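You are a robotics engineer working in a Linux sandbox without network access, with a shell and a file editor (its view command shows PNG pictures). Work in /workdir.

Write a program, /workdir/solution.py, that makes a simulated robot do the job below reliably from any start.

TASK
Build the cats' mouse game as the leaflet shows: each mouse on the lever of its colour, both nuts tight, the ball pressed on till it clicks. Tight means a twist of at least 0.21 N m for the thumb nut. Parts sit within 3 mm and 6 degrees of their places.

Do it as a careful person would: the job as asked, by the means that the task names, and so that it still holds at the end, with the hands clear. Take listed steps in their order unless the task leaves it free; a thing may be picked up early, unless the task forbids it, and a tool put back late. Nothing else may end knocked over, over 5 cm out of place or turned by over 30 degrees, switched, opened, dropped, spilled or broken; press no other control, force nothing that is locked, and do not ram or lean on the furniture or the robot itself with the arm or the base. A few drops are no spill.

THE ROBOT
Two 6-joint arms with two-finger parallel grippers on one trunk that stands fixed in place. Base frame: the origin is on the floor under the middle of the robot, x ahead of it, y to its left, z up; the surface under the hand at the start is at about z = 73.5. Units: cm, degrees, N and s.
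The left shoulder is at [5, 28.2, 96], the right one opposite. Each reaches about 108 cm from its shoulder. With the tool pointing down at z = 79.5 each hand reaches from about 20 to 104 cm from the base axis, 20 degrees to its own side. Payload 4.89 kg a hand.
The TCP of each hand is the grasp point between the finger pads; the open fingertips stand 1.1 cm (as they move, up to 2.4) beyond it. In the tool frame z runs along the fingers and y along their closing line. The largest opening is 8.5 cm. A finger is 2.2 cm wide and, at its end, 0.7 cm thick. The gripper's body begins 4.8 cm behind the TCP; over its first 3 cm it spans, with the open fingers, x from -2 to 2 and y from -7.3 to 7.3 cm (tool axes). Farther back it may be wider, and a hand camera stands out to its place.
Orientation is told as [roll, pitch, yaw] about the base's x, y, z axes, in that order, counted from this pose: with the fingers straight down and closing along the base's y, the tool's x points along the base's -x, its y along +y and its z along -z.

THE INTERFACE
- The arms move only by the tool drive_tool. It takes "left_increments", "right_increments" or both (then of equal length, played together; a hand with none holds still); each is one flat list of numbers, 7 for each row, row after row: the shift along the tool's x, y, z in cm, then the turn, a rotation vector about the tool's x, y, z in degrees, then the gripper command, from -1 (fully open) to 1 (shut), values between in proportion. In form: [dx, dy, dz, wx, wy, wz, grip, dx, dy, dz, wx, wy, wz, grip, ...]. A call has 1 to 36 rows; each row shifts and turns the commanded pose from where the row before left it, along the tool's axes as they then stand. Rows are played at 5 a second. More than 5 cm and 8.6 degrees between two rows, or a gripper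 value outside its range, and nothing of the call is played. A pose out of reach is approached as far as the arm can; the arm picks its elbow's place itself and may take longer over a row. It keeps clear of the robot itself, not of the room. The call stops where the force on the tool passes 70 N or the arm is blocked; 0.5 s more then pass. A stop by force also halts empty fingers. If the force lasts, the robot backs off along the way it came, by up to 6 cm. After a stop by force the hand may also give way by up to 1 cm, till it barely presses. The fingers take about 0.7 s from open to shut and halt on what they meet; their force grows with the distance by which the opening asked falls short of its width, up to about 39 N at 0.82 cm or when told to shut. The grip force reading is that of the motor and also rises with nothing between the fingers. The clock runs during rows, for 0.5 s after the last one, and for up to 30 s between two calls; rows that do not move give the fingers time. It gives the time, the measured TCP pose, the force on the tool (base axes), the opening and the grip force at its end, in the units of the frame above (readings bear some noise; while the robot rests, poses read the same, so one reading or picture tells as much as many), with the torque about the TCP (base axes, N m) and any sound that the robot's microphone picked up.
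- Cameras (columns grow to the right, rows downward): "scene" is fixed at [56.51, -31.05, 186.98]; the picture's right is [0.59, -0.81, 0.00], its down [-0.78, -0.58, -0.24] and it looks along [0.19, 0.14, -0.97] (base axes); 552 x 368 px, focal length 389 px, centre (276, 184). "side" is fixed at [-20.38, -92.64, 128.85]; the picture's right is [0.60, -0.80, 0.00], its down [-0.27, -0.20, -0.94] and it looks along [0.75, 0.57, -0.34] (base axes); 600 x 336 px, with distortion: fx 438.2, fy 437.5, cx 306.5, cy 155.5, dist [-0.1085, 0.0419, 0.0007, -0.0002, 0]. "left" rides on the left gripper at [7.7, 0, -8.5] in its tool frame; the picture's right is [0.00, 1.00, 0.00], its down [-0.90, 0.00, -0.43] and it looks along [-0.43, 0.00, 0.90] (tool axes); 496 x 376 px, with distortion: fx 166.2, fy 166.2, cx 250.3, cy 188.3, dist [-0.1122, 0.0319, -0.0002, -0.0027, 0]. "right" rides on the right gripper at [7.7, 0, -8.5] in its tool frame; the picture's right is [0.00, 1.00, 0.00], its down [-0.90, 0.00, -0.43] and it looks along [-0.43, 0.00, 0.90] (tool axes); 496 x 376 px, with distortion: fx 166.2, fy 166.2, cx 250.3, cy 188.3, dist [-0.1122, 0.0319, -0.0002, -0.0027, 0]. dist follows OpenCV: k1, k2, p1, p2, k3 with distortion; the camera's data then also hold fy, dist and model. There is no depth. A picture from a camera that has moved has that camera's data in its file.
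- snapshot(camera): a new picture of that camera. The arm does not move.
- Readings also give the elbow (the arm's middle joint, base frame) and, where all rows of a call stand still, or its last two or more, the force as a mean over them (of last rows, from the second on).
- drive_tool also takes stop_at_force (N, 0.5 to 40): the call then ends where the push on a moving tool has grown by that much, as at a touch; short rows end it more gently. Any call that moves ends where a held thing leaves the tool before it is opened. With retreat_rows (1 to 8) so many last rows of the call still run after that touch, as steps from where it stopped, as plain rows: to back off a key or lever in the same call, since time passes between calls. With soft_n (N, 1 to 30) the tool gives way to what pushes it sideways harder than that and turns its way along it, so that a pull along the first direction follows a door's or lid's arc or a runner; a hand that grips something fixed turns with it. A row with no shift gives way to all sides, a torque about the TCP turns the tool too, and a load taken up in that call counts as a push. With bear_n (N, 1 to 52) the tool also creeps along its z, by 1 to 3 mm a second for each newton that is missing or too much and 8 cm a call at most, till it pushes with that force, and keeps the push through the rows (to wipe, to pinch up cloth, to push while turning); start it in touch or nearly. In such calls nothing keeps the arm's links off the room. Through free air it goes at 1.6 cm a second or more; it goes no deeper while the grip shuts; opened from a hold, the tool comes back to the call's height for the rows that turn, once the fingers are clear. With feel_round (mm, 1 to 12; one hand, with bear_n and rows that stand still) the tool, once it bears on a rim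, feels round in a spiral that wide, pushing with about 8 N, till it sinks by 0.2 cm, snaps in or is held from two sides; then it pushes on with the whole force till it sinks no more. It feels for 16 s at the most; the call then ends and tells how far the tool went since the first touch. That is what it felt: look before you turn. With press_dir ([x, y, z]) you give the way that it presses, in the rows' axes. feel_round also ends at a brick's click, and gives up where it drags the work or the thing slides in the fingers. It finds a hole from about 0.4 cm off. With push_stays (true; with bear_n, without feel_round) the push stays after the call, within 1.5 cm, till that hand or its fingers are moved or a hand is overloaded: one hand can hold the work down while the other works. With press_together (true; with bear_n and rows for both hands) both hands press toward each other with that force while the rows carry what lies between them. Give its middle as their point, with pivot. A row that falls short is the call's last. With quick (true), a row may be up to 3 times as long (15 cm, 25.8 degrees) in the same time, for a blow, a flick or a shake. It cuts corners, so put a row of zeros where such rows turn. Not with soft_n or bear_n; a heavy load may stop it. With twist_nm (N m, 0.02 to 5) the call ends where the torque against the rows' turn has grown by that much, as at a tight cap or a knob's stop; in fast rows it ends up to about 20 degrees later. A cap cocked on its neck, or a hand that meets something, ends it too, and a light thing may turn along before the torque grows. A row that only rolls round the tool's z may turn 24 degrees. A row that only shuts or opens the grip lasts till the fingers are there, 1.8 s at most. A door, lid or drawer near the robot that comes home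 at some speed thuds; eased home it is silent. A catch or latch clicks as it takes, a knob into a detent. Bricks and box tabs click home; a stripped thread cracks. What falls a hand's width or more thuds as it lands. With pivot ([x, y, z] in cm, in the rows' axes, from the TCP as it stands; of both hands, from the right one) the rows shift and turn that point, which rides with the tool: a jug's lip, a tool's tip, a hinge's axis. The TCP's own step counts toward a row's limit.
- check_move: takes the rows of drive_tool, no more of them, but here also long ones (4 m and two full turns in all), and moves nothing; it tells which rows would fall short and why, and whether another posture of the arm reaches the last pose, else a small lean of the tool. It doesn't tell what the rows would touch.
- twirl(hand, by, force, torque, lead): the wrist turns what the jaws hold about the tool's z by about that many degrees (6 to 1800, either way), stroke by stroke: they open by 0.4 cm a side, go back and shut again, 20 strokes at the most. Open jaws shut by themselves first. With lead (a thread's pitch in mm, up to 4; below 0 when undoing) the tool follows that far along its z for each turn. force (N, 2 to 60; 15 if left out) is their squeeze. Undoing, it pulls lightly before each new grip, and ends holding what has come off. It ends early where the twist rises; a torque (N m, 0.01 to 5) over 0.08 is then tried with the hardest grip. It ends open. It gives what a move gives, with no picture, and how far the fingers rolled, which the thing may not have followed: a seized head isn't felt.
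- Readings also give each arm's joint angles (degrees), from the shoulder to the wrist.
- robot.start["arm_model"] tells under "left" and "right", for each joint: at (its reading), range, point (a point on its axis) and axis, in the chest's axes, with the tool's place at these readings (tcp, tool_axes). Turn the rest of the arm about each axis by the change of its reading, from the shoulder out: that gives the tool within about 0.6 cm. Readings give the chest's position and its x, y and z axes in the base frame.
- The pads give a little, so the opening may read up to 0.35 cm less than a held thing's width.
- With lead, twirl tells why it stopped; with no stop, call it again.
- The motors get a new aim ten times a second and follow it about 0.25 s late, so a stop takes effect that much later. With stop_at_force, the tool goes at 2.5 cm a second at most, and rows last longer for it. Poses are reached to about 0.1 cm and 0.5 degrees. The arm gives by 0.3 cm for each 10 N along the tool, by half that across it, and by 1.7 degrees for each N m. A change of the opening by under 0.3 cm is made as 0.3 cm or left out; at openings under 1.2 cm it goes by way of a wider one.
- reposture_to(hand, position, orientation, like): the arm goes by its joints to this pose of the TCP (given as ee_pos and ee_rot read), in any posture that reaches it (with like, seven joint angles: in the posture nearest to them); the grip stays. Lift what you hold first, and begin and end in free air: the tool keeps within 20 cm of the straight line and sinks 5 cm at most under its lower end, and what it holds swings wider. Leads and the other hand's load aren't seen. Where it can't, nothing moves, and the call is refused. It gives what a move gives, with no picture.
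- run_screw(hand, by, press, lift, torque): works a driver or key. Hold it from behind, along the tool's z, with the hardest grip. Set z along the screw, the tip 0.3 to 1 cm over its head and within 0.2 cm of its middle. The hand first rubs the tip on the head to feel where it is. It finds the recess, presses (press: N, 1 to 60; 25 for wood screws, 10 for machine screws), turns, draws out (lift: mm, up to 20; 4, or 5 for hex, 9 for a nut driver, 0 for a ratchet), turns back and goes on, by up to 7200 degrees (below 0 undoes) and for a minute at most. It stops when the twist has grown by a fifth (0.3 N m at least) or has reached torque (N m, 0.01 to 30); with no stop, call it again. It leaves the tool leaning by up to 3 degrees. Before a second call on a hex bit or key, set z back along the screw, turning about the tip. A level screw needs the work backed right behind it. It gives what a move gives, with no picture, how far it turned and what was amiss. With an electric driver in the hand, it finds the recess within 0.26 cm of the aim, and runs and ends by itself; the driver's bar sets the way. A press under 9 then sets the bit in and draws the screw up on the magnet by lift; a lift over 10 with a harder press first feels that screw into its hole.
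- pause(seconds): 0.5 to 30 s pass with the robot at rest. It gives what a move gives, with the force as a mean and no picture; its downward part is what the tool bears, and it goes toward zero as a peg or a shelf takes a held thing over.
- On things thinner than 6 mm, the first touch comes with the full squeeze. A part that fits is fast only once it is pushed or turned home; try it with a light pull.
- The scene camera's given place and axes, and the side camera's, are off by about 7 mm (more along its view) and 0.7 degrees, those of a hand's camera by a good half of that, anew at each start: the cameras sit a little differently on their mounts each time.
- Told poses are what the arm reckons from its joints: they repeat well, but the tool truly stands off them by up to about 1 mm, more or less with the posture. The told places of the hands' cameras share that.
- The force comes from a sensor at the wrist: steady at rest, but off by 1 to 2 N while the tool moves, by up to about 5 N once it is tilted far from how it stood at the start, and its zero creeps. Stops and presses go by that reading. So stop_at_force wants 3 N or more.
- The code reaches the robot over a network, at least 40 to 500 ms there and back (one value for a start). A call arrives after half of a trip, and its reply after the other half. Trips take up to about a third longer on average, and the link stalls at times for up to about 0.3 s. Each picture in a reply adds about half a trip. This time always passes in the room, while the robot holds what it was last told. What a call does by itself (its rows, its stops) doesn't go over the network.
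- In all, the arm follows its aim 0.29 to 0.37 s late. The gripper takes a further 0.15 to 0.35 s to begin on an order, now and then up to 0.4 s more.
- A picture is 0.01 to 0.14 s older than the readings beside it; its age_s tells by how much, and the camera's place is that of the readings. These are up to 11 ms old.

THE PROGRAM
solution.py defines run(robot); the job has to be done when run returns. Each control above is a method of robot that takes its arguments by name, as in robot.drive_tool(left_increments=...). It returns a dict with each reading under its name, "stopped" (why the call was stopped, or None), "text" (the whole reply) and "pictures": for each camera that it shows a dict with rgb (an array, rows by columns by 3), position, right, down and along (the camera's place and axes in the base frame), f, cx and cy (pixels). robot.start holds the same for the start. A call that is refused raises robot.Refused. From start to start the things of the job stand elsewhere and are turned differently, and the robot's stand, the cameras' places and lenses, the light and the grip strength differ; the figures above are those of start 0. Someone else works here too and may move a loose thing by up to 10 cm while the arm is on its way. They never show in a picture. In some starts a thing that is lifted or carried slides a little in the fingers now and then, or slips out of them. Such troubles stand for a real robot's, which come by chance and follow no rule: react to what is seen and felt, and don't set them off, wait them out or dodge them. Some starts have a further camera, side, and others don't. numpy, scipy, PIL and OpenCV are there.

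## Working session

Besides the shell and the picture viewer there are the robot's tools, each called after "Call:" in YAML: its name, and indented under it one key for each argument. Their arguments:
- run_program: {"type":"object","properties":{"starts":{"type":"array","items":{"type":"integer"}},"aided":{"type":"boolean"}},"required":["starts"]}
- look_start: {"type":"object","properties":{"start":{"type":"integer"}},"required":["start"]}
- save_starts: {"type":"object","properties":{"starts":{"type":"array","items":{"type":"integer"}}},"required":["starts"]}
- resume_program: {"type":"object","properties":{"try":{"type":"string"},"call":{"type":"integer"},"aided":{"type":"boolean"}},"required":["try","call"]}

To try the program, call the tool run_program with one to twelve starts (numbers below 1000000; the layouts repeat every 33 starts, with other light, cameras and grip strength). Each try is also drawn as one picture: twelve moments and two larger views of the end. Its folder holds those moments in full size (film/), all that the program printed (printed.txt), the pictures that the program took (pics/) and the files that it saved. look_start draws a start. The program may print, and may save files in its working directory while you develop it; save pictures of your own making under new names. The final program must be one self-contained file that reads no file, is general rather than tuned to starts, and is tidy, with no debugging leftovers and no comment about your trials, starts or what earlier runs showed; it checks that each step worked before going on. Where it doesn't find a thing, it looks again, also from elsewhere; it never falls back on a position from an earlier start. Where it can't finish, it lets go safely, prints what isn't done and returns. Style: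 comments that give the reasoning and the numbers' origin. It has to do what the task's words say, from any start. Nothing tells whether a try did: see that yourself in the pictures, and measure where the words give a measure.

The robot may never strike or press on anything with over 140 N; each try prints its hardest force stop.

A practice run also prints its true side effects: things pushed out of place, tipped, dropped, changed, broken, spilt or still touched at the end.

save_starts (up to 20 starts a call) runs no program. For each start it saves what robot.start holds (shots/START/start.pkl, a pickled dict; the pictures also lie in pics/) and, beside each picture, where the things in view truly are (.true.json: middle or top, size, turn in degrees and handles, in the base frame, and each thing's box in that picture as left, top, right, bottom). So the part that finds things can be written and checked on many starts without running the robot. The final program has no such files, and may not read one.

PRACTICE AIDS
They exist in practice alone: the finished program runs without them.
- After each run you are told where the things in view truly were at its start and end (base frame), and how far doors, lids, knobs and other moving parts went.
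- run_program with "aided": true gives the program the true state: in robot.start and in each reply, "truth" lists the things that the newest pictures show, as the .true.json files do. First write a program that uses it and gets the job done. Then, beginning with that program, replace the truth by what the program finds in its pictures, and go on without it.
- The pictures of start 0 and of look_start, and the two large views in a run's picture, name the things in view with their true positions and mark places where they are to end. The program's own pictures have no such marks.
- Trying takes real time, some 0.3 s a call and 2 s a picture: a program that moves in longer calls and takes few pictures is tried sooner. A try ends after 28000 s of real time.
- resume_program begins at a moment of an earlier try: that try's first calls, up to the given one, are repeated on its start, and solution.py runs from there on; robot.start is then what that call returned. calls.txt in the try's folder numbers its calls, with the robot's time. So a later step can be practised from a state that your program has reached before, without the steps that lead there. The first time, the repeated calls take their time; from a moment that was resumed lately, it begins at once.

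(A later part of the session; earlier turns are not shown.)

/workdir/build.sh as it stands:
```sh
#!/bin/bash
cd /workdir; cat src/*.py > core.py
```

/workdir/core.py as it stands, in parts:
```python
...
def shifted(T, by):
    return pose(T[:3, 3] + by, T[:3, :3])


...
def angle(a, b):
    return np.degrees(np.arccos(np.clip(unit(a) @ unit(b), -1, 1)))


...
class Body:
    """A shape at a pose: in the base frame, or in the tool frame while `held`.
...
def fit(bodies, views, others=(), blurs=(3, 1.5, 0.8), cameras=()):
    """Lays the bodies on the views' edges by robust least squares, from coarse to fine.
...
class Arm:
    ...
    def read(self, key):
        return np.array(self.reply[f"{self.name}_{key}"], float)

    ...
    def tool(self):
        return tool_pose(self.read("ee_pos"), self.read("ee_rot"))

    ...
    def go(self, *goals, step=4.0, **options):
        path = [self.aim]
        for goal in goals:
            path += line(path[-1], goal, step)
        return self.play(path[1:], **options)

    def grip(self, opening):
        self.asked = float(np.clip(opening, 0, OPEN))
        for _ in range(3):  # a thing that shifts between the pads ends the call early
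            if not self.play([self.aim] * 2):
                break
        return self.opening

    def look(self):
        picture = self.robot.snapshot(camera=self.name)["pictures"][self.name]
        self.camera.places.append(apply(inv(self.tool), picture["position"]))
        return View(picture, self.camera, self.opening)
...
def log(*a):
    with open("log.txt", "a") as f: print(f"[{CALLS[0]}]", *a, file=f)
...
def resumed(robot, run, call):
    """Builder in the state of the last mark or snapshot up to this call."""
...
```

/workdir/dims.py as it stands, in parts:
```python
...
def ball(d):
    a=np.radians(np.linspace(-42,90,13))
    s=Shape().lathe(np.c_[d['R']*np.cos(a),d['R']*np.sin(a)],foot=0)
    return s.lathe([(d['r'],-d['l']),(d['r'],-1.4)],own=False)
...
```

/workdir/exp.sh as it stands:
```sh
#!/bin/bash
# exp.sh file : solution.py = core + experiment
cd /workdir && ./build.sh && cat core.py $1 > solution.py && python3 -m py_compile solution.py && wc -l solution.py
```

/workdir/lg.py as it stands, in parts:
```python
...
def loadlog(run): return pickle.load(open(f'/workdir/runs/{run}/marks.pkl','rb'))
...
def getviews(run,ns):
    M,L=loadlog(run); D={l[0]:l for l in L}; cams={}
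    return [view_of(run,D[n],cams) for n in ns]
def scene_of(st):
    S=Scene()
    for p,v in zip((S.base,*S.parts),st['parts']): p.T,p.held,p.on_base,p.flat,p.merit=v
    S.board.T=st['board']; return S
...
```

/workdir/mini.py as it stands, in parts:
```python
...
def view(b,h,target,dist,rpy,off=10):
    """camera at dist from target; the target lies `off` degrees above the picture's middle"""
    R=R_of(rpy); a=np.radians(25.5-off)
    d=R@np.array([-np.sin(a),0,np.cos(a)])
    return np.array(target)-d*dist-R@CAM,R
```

View /workdir/tmp/a.png

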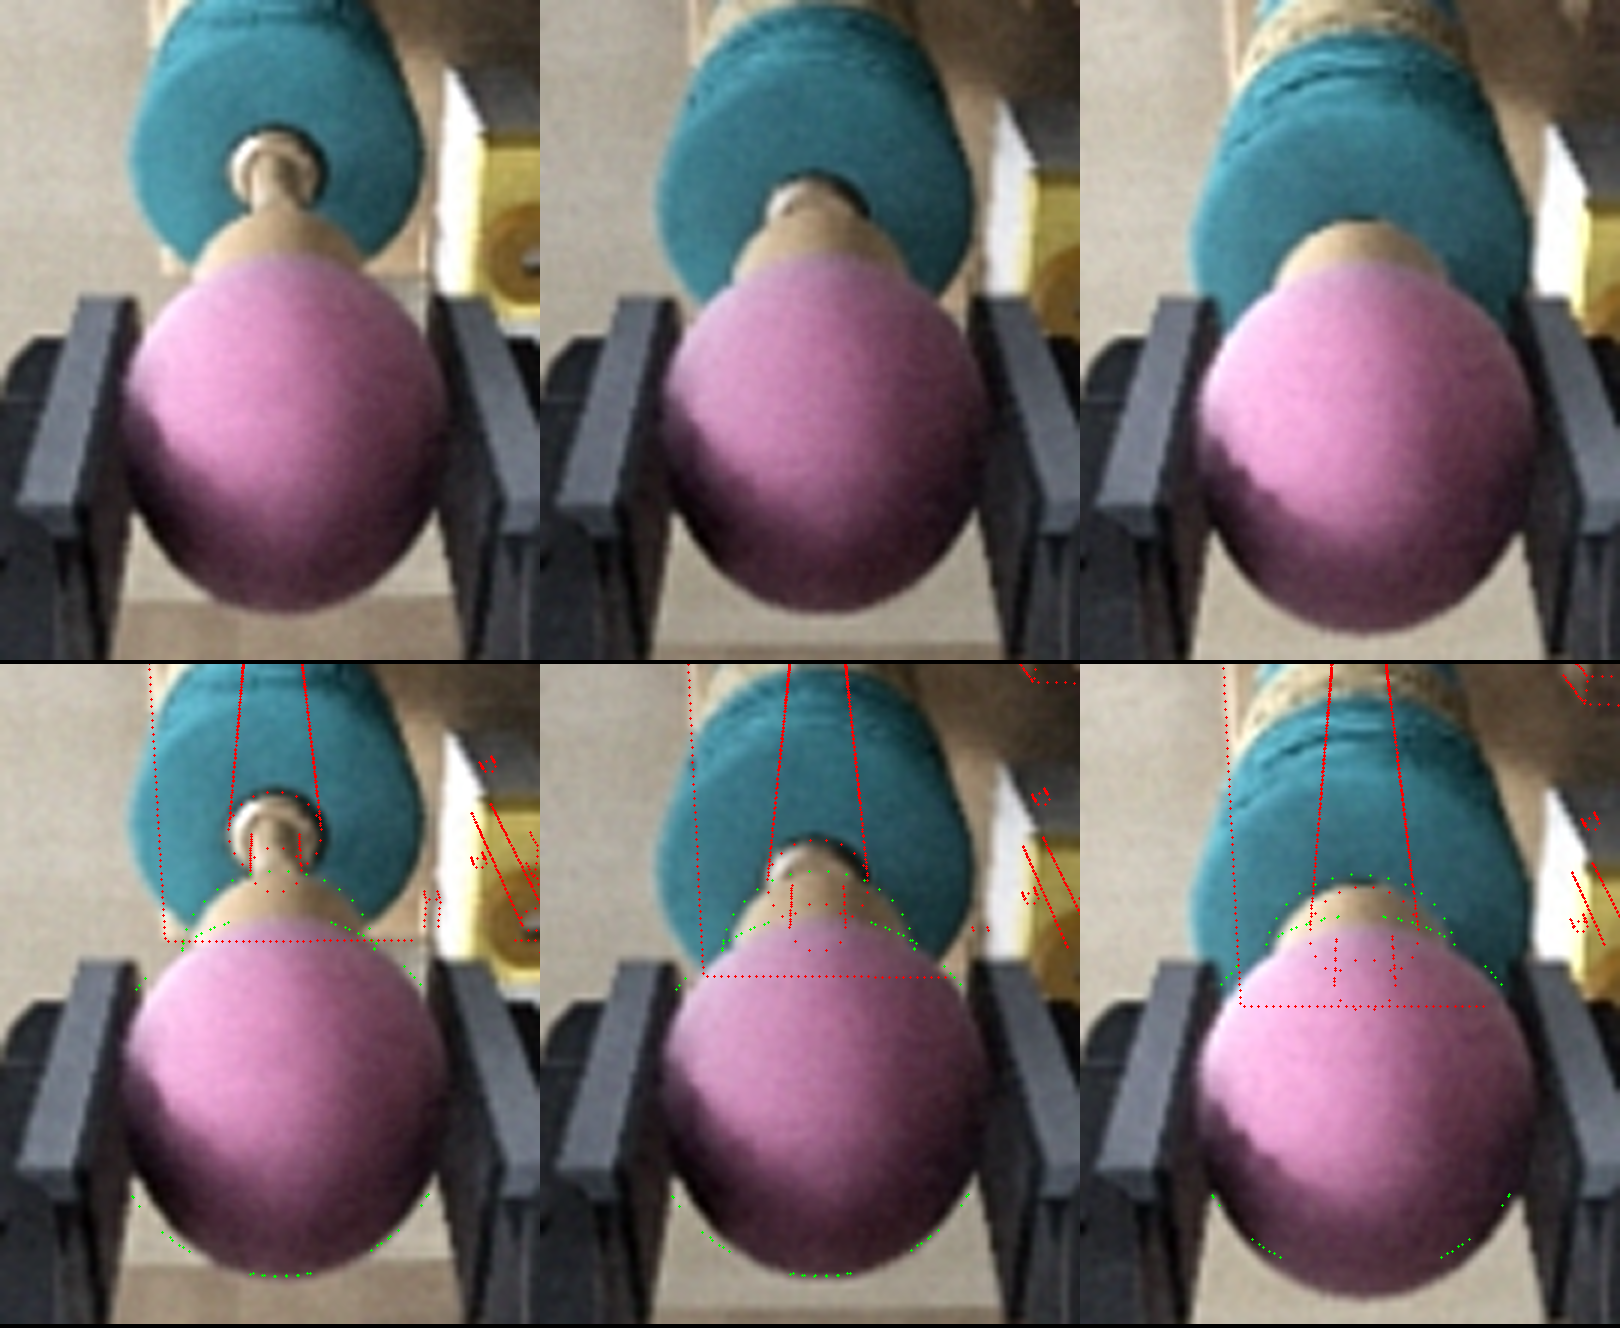

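```bash
cd /workdir; python3 lg.py 040_start91 219 228 80;  python3 lg.py 040_start91 238 244 80; cat tmp/u8.py; python3 tmp/u8.py 040; for r in runs/040_*; do echo $r $(grep "facing" $r/log.txt | awk '{print $1,$3}' | tr '\n' ' '); done
```

```text
219 snap left
220 drive l 16 [  -2.07   -3.03    2.32   -0.11   -0.08 -119.89] {} t469.6 [87.97 36.47 82.63] [ 0.1  0.2 -0.4] w 3.57 F [ 0.3 -0.3  0.4]  
221 drive l 2 [0. 0. 0. 0. 0. 0.] {} t470.8 [87.97 36.48 82.63] [ 0.1  0.2 -0.6] w 3.57 F [ 0.2 -0.4  0.5]  
222 snap left
223 drive l 1 [ 0.04  0.01  0.5  -0.06 -0.21 -0.03] {} t471.9 [87.91 36.5  82.12] [ 0.  -0.3 -0.1] w 3.57 F [-0.3 -0.5  0.5]  
224 drive l 9 [ 0.02 -0.01  4.5   0.    0.    0.  ] {'stop_at_force': 4} t474.5 [87.92 36.52 77.66] [ 0.  -0.4 -0.1] w 3.57 F [ 0.  -0.6  0.5]  
225 drive l 2 [0. 0. 0. 0. 0. 0.] {} t476.4 [87.92 36.5  77.85] [ 0.  -0.3 -0.1] w 0.0 F [-0.5 -0.8  5.6]  
226 drive l 2 [0. 0. 0. 0. 0. 0.] {} t478.8 [87.92 36.5  77.85] [ 0.  -0.4 -0.1] w 3.6 F [ 0.1 -1.1  0.6]  
227 drive l 2 [-0.11 -0.01 -4.67 -0.08 -0.01 -0.02] {} t479.9 [87.94 36.51 82.32] [ 0.  -0.3 -0.1] w 3.6 F [ 0.  -0.4  0.3]  
228 drive l 19 [ 39.88   9.45 -23.79  -0.     0.3   -0.1 ] {} t484.6 [ 48.05  45.99 106.05] [ 0.3 -0.3 -0.1] w 3.6 F [ 0.4 -0.5  0.8]  
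238 drive l 9 [-8.02 -0.31  2.79 -0.01 -0.   60.33] {} t514.0 [93.04 37.07 81.99] [ 0.3  0.3 -0.3] w 3.99 F [-0.6 -0.7  0.7]  
239 drive l 2 [0. 0. 0. 0. 0. 0.] {} t515.2 [93.04 37.07 81.99] [ 0.3  0.3 -0.2] w 3.99 F [-0.6 -0.7  0.9]  
240 snap left
241 drive l 1 [-0.01  0.    0.65 -0.02 -0.03  0.05] {} t516.5 [93.06 37.05 81.41] [ 0.3  0.2 -0.2] w 3.99 F [ 0.1 -0.5  0.9]  
242 drive l 9 [ 0.  -0.   4.5  0.   0.   0. ] {'stop_at_force': 4} t519.0 [93.06 37.06 76.85] [ 0.3  0.3 -0.2] w 3.99 F [ 0.3 -0.7  1.7]  
243 drive l 2 [0. 0. 0. 0. 0. 0.] {} t520.8 [93.06 37.06 76.87] [ 0.3  0.2 -0.2] w 2.4 F [ 0.3 -0.5  2.8]  
244 drive l 21 [-15.56 -46.22  -8.45  -0.04   0.37  89.75] {} t526.2 [74.43 -3.73 85.16] [ -0.1   0.6 -90.2] w 2.4 F [ 0.7 -0.1  0.5]  
import sys,glob,os; sys.path.insert(0,'/workdir')
from lg import *
for r in sorted(sum((glob.glob(f'runs/{p}_start*') for p in sys.argv[1:]),[])):
    M,L=loadlog(os.path.basename(r)); last={}
    for l in L:
        if l[1]=='snapshot' and l[3].get('truth'):
            tr=l[3]['truth']
            tr=tr if isinstance(tr,list) else tr.get('things',[])
            for t in tr: last[t['name']]=t
    b=last['beech base']; out=[]
    for c in LANES:
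        m=last[c+' mouse']; out.append(f"{wrap(m['yaw']-b['yaw']):4.0f}/{m['tilt']}")
    print(r,b['yaw'],*out)
print(last['red mouse'])
runs/040_start70 -90.0    1/0   -3/0    0/0   -1/0
runs/040_start88 -90.0    1/0    4/0    2/0   -4/0
runs/040_start91 -90.0 -153/92   81/92 -118/0 -180/0
runs/040_start94 -86.0    4/0    1/0    3/0    4/0
runs/040_start95 -91.0    1/1    0/1    1/1    4/1
runs/040_start96 -91.0    0/1    1/1    2/1    2/1
runs/040_start97 -90.0    1/0    1/0   11/0   -1/0
runs/040_start98 -90.0    2/0    1/0    0/0   -1/0
{'name': 'red mouse', 'centre': [82.8, 3.8, 80.7], 'size': [2.7, 2.7, 4.5], 'yaw': -88.0, 'tilt': 0, 'foot_top_z': [78.5, 83.0]}
runs/040_start70 [233] -2 [254] -2 [275] -2 [301] -5
runs/040_start88 [256] -2 [279] 0 [298] -2 [336] -1
runs/040_start91
runs/040_start94 [249] 1 [340] 0 [360] -1 [382] 3
runs/040_start95 [248] -3 [274] -3 [294] 0 [320] -7
runs/040_start96 [262] -2 [287] -1 [307] -2 [329] 0
runs/040_start97 [249] -2 [313] 0 [334] -13 [354] -2
runs/040_start98 [216] -6 [241] 0 [263] 3 [284] -2
```

```bash
cd /workdir; cat tmp/w7.py; cat tmp/w8.py
```

```text
import sys,glob,os; sys.path.insert(0,'/workdir')
from lg import *
rows=[]
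for r in sorted(glob.glob('runs/03[3468]_start*')):
    run=os.path.basename(r); M,L=loadlog(run)
    tr=[(l[0],{t['name']:t for t in l[3]['truth']}) for l in L if l[1]=='snapshot' and l[3].get('truth')]
    def rel(name,n0,n1):
        return [wrap(d[name]['yaw']-d['beech base']['yaw']) for n,d in tr if n0<n<=n1 and name in d and 'beech base' in d]
    ks=sorted(M); last={}
    for i,n in enumerate(ks[:-1]):
        st=M[n]
        if st['name']=='hover' and st['step'][0]=='mouse': last[st['step'][1]+' mouse']=(n,ks[i+1])
    for name,(n,m) in last.items():
        a=rel(name,n,m); b=rel(name,m,9999)
        if len(a)>2 and b: rows.append((a[-2],a[-1],b[-1]));
        if len(a)>2 and b and (max(abs(a[-2]-a[-1]),abs(a[-1]-b[-1]))>1.5 or abs(b[-1])>3): print(run,name,a,b[::len(b)//6+1],b[-1])
R=np.array(rows); print(len(R),R.mean(0),R.std(0),np.diff(R,axis=1).std(0))
import sys,glob,os; sys.path.insert(0,'/workdir')
from lg import *
rows=[]; names=[p.name for p in (Scene().base,*Scene().parts)]
for r in sorted(glob.glob('runs/03[3468]_start*')):
    run=os.path.basename(r); M,L=loadlog(run); D={l[0]:l for l in L}
    snaps=[l[0] for l in L if l[1]=='snapshot']
    for n,st in M.items():
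        if st['name']!='hover' or st['step'][0]!='mouse': continue
        name=st['step'][1]+' mouse'; h=st['arm']
        a=[k for k in snaps if k<=n][-1]; b=next((k for k in snaps if k>n),None)
        try: ta,tb=[next(t for t in D[k][3]['truth'] if t['name']==name) for k in (a,b)]
        except Exception: continue
        if ta['tilt']>2 or tb['tilt']>3 or not D[b][3]['state']['parts'][names.index(name)][1]: continue
        def cl(k): e=D[k][3]; y=(e['tool'] if 'tool' in e else tool_pose(e[h+'_ee_pos'],e[h+'_ee_rot']))[:3,1]; return np.degrees(np.arctan2(y[1],y[0]))
        g=a+2  # the descent
        bel=inv(st['parts'][names.index(name)][0])[:3,1]
        rel=lambda x:(x+90)%180-90
        before,after,plan=rel(cl(g)-ta['yaw']),rel(cl(b)-tb['yaw']),rel(np.degrees(np.arctan2(bel[1],bel[0]))+90)
        rows.append((plan,rel(before-plan),rel(after-before),D[a+3][3][h+'_width'],run,name))
rows.sort(key=lambda r:abs(r[0]))
import itertools
for k,g in itertools.groupby(rows,key=lambda r:round(abs(r[0]))):
    print(k,' '.join(f"({r[1]*(np.sign(round(r[0])) or 1):.0f},{r[2]*(np.sign(round(r[0])) or 1):+.0f})" for r in g))
R=np.array([r[:4] for r in rows]); print(R[:,1].std(),R[:,2].std(),(R[:,1]+R[:,2]).std(),np.corrcoef(R[:,1],R[:,2])[0,1])
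for r in rows:
    if abs(r[2])>2.5: print(np.array(r[:4]),r[4:])
```

```bash
cd /workdir; cat exp/mspin.py | head -30; sed -n 155,166p src/20_parts.py; cat > tmp/x1.py <<'E'
import sys,glob,os; sys.path.insert(0,'/workdir')
from lg import *
def depth(ball,view):
    body=Body(ball.shape,ball.T,(0.5,0.1,0.5,0.5,8,0.5),True)
    fit([body],[view],(),(8,5,3,2,1))
    eye=(view.mount@view.camera.offset)[:3,3]; ray=body.T[:3,3]-eye
    return eye[2]+ray[2]*(ball.T[0,3]-eye[0])/ray[0], body.support, angle(body.T[:3,2],ball.T[:3,2])*np.sign(body.T[0,2]-ball.T[0,2])
for r in sorted(glob.glob('runs/0[234]*_start*')):
    if not os.path.exists(r+'/log.txt'): continue
    run=os.path.basename(r)
    ns=[int(l.split(']')[0][1:]) for l in open(r+'/log.txt') if 'slip on' in l]
    if not ns: continue
    try: M,L=loadlog(run)
    except Exception as e: continue
    snaps=[l[0] for l in L if l[1]=='snapshot']
    for n in ns:
        try:
            vs=getviews(run,[k for k in snaps if k<=n][-2:])
            b=[p for p in scene_of(vs[1].state).parts if p.sort=='ball'][0]
            a,c=[depth(b,v) for v in vs]
            print(run,n,vs[1].opening,f"{a[0]-b.T[2,3]:.2f} slid {a[0]-c[0]:.2f} sup {a[1]:.2f} {c[1]:.2f} tip {a[2]:.1f} {c[2]-a[2]:.1f}")
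        except Exception as e: print(run,n,'err',repr(e)[:60])
E
python3 tmp/x1.py
```

```text
@guarded
def run(robot):
    b, st = resumed(robot, '038_start67', 246)
    arm = b.arms[0]; rng = np.random.default_rng(1)
    def truth():
        r = robot.snapshot(camera="left")
        return next(t for t in r["truth"] if t["name"] == "yellow mouse")
    t = truth()
    at = np.array(t["centre"]); at[2] = BOARD + 1.5 - 0.6 + finger_reach(2.7)
    arm.asked = 4.3
    first = True
    for th in [*range(42, 139, 3), *range(136, 42, -3)]:
        at[:2] = t["centre"][:2]
        yaw = (t["yaw"] + th - 90 + 90 + 40) % 180 - 90 - 40
        tool = tool_pose(at, (0, 0, yaw))
        tool = shifted(tool, tool[:3, 1] * rng.uniform(-0.12, 0.12) + tool[:3, 0] * rng.uniform(-0.1, 0.1))
        if first: b.travel(arm, shifted(tool, 5 * Z)); first = False
        elif apart(arm.aim, tool)[1] > 30: arm.go(shifted(arm.aim, 5 * Z), shifted(tool, 5 * Z))
        arm.go(tool, step=1)
        arm.grip(0)
        arm.go(shifted(tool, 1.5 * Z))
        u = truth()
        w = arm.opening
        arm.go(tool, step=0.5); arm.grip(4.3)
        v = truth()
        log(th, wrap(u["yaw"] - t["yaw"]), wrap(v["yaw"] - u["yaw"]), "ends at", th - wrap(u["yaw"] - t["yaw"]), w, u["tilt"])
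        t = v
THIN = (-0.2, 0, 0.15, 0.3, 0.4)  # a flat part leaves the fingertips little room over the table

KINDS = {
    "base": Kind(base_shape(), [LEVEL], [(LEVEL, PLATE)],
                 [((AXLE_X, MIDDLE - 5, 3.6), *way) for way in ((Y, 2.75), (X, 2.4))], (0.5, 1.0)),
    # A fallen lever lies on its peg and its paw, and it may lean on an end of its axle as well.
    "lever": Kind(lever_shape(), [LEVEL], [(LEVEL, 1.1)],
                  [((x, 0, 0.52), *way) for x in (2.2, 4.0, -3.7, 6.8)
                   for way in ((Y, 2.0), (Z, 1.05))], THIN,
                  [(turn(Y, -4) @ turn(X, 180), 2.0), (turn(X, 133), 2.2), (turn(X, -133), 2.2)]),
    "keeper": Kind(slab(2.36, 24.94, 1.16, [(0, y, 0.45) for y in (-11.3, 11.3)]), HALF_TURNS,
                   [(LEVEL, 1.2)], [((0, y, 0), *way) for y in (0, 5, -5, 9, -9)
028_start0 688 3.76 -0.18 slid -0.21 sup 0.61 0.82 tip 0.8 -0.5
028_start14 630 3.67 0.09 slid 0.01 sup 0.80 0.87 tip -0.3 0.1
028_start7 660 3.76 0.02 slid -0.01 sup 0.87 0.90 tip -0.2 0.5
033_start35 737 3.75 0.03 slid -0.01 sup 0.86 0.90 tip -3.3 -1.1
033_start36 592 3.76 -0.01 slid -0.01 sup 0.92 0.92 tip -0.4 3.3
033_start39 599 3.76 -0.00 slid 0.03 sup 0.80 0.90 tip -1.5 -0.4
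033_start43 590 3.64 -0.06 slid -0.07 sup 0.70 0.82 tip -0.7 3.2
033_start44 581 3.75 0.01 slid 0.01 sup 0.85 0.92 tip -2.1 2.2
034_start5 660 3.76 -0.03 slid 0.02 sup 0.86 0.90 tip -1.8 1.2
034_start51 639 3.76 -0.03 slid -0.01 sup 0.83 0.84 tip -1.4 1.2
034_start58 748 3.76 -0.00 slid 0.01 sup 0.94 0.95 tip -0.4 1.8
034_start8 637 3.76 -0.03 slid -0.01 sup 0.80 0.91 tip -1.5 0.2
036_start79 657 3.76 0.00 slid -0.09 sup 0.89 0.91 tip -0.4 2.2
036_start82 652 3.75 -0.05 slid -0.01 sup 0.76 0.96 tip -1.9 5.6
036_start85 708 3.76 0.01 slid 0.00 sup 0.87 0.85 tip -1.6 -0.4
038_start67 636 3.76 -0.02 slid -0.04 sup 0.87 0.86 tip -1.5 2.4
038_start75 728 3.71 -0.01 slid 0.13 sup 0.86 0.97 tip -1.3 5.3
038_start86 596 3.77 -0.01 slid -0.02 sup 0.88 0.91 tip -0.7 2.0
038_start87 753 3.76 -0.08 slid -0.05 sup 0.77 0.90 tip -2.1 2.7
038_start89 732 3.77 -0.00 slid 0.02 sup 0.90 0.96 tip -0.4 1.8
038_start90 683 3.68 -0.10 slid -0.03 sup 0.64 0.86 tip -1.7 2.7
038_start92 617 3.76 0.01 slid 0.01 sup 0.86 0.84 tip -1.4 0.4
038_start93 817 3.64 -0.10 slid -0.11 sup 0.56 0.85 tip -0.6 -0.8
040_start70 614 3.75 0.01 slid -0.02 sup 0.91 0.93 tip -0.7 1.3
040_start88 686 3.77 -0.02 slid 0.04 sup 0.86 0.83 tip -1.8 2.5
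040_start94 712 3.6 -0.02 slid -0.01 sup 0.83 0.84 tip -1.3 3.5
040_start95 623 3.73 -0.02 slid 0.00 sup 0.88 0.91 tip -0.6 1.1
040_start96 626 3.55 -0.04 slid 0.19 sup 0.80 0.87 tip -2.1 3.3
040_start97 656 3.75 0.03 slid -0.00 sup 0.92 0.92 tip -1.3 1.2
040_start98 566 3.73 -0.02 slid 0.25 sup 0.86 0.91 tip -1.9 4.4
```

```bash
cd /workdir; cat > exp/ball6.py <<'E'
def depth(ball,view):
    body=Body(ball.shape,ball.T,(0.5,0.1,0.5,0.5,8,0.5),True)
    fit([body],[view],(),(8,5,3,2,1))
    eye=(view.mount@view.camera.offset)[:3,3]; ray=body.T[:3,3]-eye
    return np.array([eye[2]+ray[2]*(ball.T[0,3]-eye[0])/ray[0]-ball.T[2,3], *(body.T-ball.T)[:3,3], body.support, angle(body.T[:3,2],ball.T[:3,2])*np.sign(body.T[0,2]-ball.T[0,2])])
@guarded
def run(robot):
    b, st = resumed(robot, '040_start96', 624)
    arm = b.arms[1]; ball = b.held
    log(depth(ball, arm.look()))
    top = arm.aim
    for k in range(1, 13):
        s = arm.go(shifted(top, -0.15 * k * Z), step=0.16)
        log(k, arm.tool[:3, 3], arm.opening, arm.read("gripper_force"), arm.read("ft_force"), s and s[:60], depth(ball, arm.look()))
    for k in range(11, 0, -2):
        s = arm.go(shifted(top, -0.15 * k * Z), step=0.16)
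        log(k, arm.tool[:3, 3], arm.opening, arm.read("gripper_force"), arm.read("ft_force"), s and s[:60], depth(ball, arm.look()))
E
./exp.sh exp/ball6.py
```

```text
2450 solution.py
```

Call:
resume_program:
  try: "040_start96"
  call: 624
  aided: true

```text
start 96: the program ran to its end; ended at 1841 s after 37 calls; force stops 0; side effects: mg ball is still touched; picture: runs/041_start96/film.png
truly, at the start (base frame, cm): beech base middle [93.7, -3.0, 83.8], turned -90.0 degrees; red lever middle [96.0, 28.8, 75.7], turned -90.0 degrees; red mouse middle [67.7, -11.3, 74.8], turned -93.0 degrees; yellow lever middle [96.0, 21.3, 75.7], turned -90.0 degrees; yellow mouse middle [90.8, 41.8, 76.6], turned 168.0 degrees; green lever middle [82.8, -27.7, 75.7], turned 85.0 degrees; green mouse middle [83.2, -33.3, 76.6], turned -90.0 degrees; blue lever middle [96.0, -34.8, 75.7], turned -90.0 degrees; blue mouse middle [69.3, 29.8, 75.7], turned 16.0 degrees; keeper bar middle [93.0, 36.5, 75.0], turned 0.0 degrees; back wall middle [93.0, -42.5, 77.1], turned 0.0 degrees; side block middle [67.9, 18.1, 76.2], turned 31.0 degrees; side block middle [70.0, 3.1, 76.2], turned 176.0 degrees; cheese lid middle [77.1, -3.6, 75.0], turned -90.0 degrees; beige sisal drum middle [73.6, 45.7, 75.5], turned -72.0 degrees; teal sisal drum middle [69.0, -20.4, 76.0], turned -66.0 degrees
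truly, at the end (base frame, cm): beech base middle [77.1, -2.9, 83.7], turned -91.0 degrees; red lever middle [75.6, 9.0, 78.5], turned -90.0 degrees; red mouse middle [81.7, 8.9, 80.7], turned -91.0 degrees; yellow lever middle [75.6, 4.0, 78.5], turned -91.0 degrees; yellow mouse middle [81.7, 3.9, 80.7], turned -90.0 degrees; green lever middle [75.5, -0.9, 78.5], turned -91.0 degrees; green mouse middle [81.6, -1.1, 80.7], turned -89.0 degrees; blue lever middle [75.5, -5.9, 78.5], turned -91.0 degrees; blue mouse middle [81.6, -6.0, 80.7], turned -89.0 degrees; keeper bar middle [74.1, 1.6, 79.5], turned -91.0 degrees; back wall middle [85.9, 1.5, 78.7], turned 89.0 degrees; side block middle [81.8, 12.9, 78.6], turned 90.0 degrees; side block middle [81.6, -9.8, 78.6], turned 90.0 degrees; cheese lid middle [81.7, 1.6, 81.9], turned -90.0 degrees; beige sisal drum middle [74.9, -16.9, 85.8], turned 138.0 degrees; teal sisal drum middle [74.9, -16.9, 81.8], turned -52.0 degrees
```

```bash
cd /workdir; cat runs/041_start96/log.txt | cut -c1-220; cat runs/041_start96/printed.txt | head
```

```text
[625] [-0.05 -0.14  0.06  0.12  0.79 -0.61]
[627] 1 [ 74.7  -16.81  97.63] 3.55 1.9 [ 1.3  0.8 -0.1] None [-0.04 -0.16  0.06  0.14  0.8  -0.73]
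[629] 2 [ 74.7  -16.81  97.41] 3.55 1.3 [ 1.3  0.6 -0.1] None [-0.03 -0.12  0.06  0.12  0.78 -0.31]
[631] 3 [ 74.68 -16.82  97.32] 3.55 1.6 [ 0.9  0.8 -0.4] None [-0.04 -0.13  0.07  0.12  0.75 -1.33]
[633] 4 [ 74.72 -16.82  97.13] 3.55 1.3 [ 0.7  0.2 -0.3] None [-0.04 -0.17  0.06  0.16  0.81 -1.46]
[635] 5 [ 74.72 -16.84  97.  ] 3.55 1.8 [ 0.4  0.5 -0.4] None [-0.04 -0.16  0.07  0.15  0.82 -1.31]
[637] 6 [ 74.69 -16.83  96.81] 3.55 1.5 [ 0.8  0.8 -0.4] None [-0.03 -0.15  0.06  0.16  0.81 -0.57]
[639] 7 [ 74.69 -16.84  96.7 ] 3.55 1.7 [0.6 0.5 0.2] None [-0.03 -0.16  0.06  0.17  0.83 -0.42]
[641] 8 [ 74.69 -16.84  96.67] 3.55 2.3 [0.4 0.2 2.8] None [-0.03 -0.18  0.07  0.18  0.89  0.23]
[643] 9 [ 74.67 -16.83  96.59] 3.55 1.5 [0.4 0.3 2.9] None [-0.11 -0.18  0.05  0.1   0.86  0.79]
[645] 10 [ 74.7  -16.86  96.16] 3.55 1.3 [0.9 0.5 0.1] stopped in row 3 (right hand): the held thing left the tool; [-0.33 -0.04  0.08 -0.29  0.88  3.43]
[647] 11 [ 74.7  -16.86  96.15] 3.55 1.6 [0.9 0.3 2. ] None [-0.35 -0.03  0.07 -0.32  0.87  3.35]
[649] 12 [ 74.68 -16.85  96.11] 3.55 2.0 [0.1 0.3 2.8] None [-0.4   0.02  0.07 -0.42  0.9   4.92]
[651] 11 [ 74.7  -16.88  95.96] 3.55 1.0 [1.2 0.5 0.3] None [-0.42  0.01  0.06 -0.43  0.89  5.53]
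[653] 9 [ 74.71 -16.78  96.24] 3.55 1.3 [ 0.9  0.3 -0.7] None [-0.41  0.03  0.07 -0.44  0.82  4.63]
[655] 7 [ 74.7  -16.88  96.68] 3.55 1.5 [ 0.6  0.4 -0.9] None [-0.41  0.03  0.07 -0.45  0.82  5.81]
[657] 5 [ 74.7  -16.86  97.01] 3.55 1.1 [ 0.5  1.  -1.1] None [-0.39  0.03  0.07 -0.42  0.8   5.06]
[659] 3 [ 74.69 -16.88  97.3 ] 3.55 1.2 [ 1.  1. -1.] None [-0.41  0.    0.06 -0.42  0.84  5.56]
[661] 1 [ 74.67 -16.86  97.6 ] 3.55 1.5 [ 0.9  0.7 -0.9] None [-0.42  0.01  0.06 -0.43  0.89  5.79]
```

```bash
cd /workdir; cat > exp/ball7.py <<'E'
@guarded
def run(robot):
    b, st = resumed(robot, '040_start96', 616)
    arm = b.arms[1]; arm.asked = 5.6
    out = []
    for k in range(8):
        arm.grip(3.7); out.append((arm.opening, float(arm.read("gripper_force")))); arm.grip(5.6)
    log("direct", out); out = []
    for k in range(8):
        arm.grip(4.3); arm.grip(3.7); out.append((arm.opening, float(arm.read("gripper_force")))); arm.grip(5.6)
    log("two stage", out); out = []
    for k in range(8):
        arm.grip(3.8); out.append((arm.opening, float(arm.read("gripper_force")))); arm.grip(5.6)
    log("direct 3.8", out); out = []
    for k in range(5):
        arm.grip(3.3); arm.grip(3.7); out.append((arm.opening, float(arm.read("gripper_force")))); arm.grip(5.6)
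    log("from 3.3", out); out = []
E
./exp.sh exp/ball7.py
```

```text
2450 solution.py
```

Call:
resume_program:
  try: "040_start96"
  call: 616
  aided: true

```text
start 96: the program ran to its end; ended at 1926 s after 72 calls; force stops 0; side effects: none; picture: runs/042_start96/film.png
truly, at the start (base frame, cm): beech base middle [93.7, -3.0, 83.8], turned -90.0 degrees; red lever middle [96.0, 28.8, 75.7], turned -90.0 degrees; red mouse middle [67.7, -11.3, 74.8], turned -93.0 degrees; yellow lever middle [96.0, 21.3, 75.7], turned -90.0 degrees; yellow mouse middle [90.8, 41.8, 76.6], turned 168.0 degrees; green lever middle [82.8, -27.7, 75.7], turned 85.0 degrees; green mouse middle [83.2, -33.3, 76.6], turned -90.0 degrees; blue lever middle [96.0, -34.8, 75.7], turned -90.0 degrees; blue mouse middle [69.3, 29.8, 75.7], turned 16.0 degrees; keeper bar middle [93.0, 36.5, 75.0], turned 0.0 degrees; back wall middle [93.0, -42.5, 77.1], turned 0.0 degrees; side block middle [67.9, 18.1, 76.2], turned 31.0 degrees; side block middle [70.0, 3.1, 76.2], turned 176.0 degrees; cheese lid middle [77.1, -3.6, 75.0], turned -90.0 degrees; beige sisal drum middle [73.6, 45.7, 75.5], turned -72.0 degrees; teal sisal drum middle [69.0, -20.4, 76.0], turned -66.0 degrees
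truly, at the end (base frame, cm): beech base middle [77.1, -2.9, 83.7], turned -91.0 degrees; red lever middle [75.5, 9.0, 78.5], turned -90.0 degrees; red mouse middle [81.7, 8.9, 80.7], turned -91.0 degrees; yellow lever middle [75.6, 4.0, 78.5], turned -91.0 degrees; yellow mouse middle [81.7, 3.9, 80.7], turned -90.0 degrees; green lever middle [75.5, -0.9, 78.5], turned -91.0 degrees; green mouse middle [81.6, -1.1, 80.7], turned -89.0 degrees; blue lever middle [75.5, -5.9, 78.5], turned -91.0 degrees; blue mouse middle [81.6, -6.0, 80.7], turned -89.0 degrees; keeper bar middle [74.1, 1.6, 79.5], turned -91.0 degrees; back wall middle [85.9, 1.5, 78.7], turned 89.0 degrees; side block middle [81.8, 12.9, 78.6], turned 90.0 degrees; side block middle [81.6, -9.8, 78.6], turned 90.0 degrees; cheese lid middle [81.7, 1.6, 81.9], turned -90.0 degrees; beige sisal drum middle [74.9, -16.9, 85.8], turned 138.0 degrees; teal sisal drum middle [74.9, -16.9, 81.8], turned -52.0 degrees
```

```bash
cd /workdir; cat runs/042_start96/log.txt | cut -c1-220; cat runs/042_start96/printed.txt | head; ./build.sh; cp core.py solution.py; cat ed.py
```

```text
[632] direct [(3.76, 0.0), (3.76, 0.3), (3.76, 0.4), (3.68, 0.6), (3.71, 0.6), (3.71, 1.3), (3.76, 0.4), (3.76, 0.4)]
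[656] two stage [(3.68, 1.0), (3.71, 0.6), (3.71, 0.5), (3.55, 1.5), (3.76, 0.6), (3.68, 0.9), (3.71, 0.5), (3.71, 0.2)]
[672] direct 3.8 [(3.84, 0.4), (3.84, 0.0), (3.84, 0.0), (3.84, 0.0), (3.84, 0.1), (3.84, 0.1), (3.84, 0.0), (3.84, 0.1)]
[688] from 3.3 [(3.71, 0.9), (3.71, 1.1), (3.71, 0.9), (3.68, 0.2), (3.68, 1.2)]
def sub(f,*pairs):
    f='/workdir/src/'+f; s=open(f).read()
    for a,b in pairs:
        assert s.count(a)>=1,(f,a); s=s.replace(a,b)
    open(f,'w').write(s)
def cut(f,start,end,new):
    f='/workdir/src/'+f; s=open(f).read(); i=s.index(start); j=s.index(end,i+1) if end else len(s)
    open(f,'w').write(s[:i]+new+s[j:])
```

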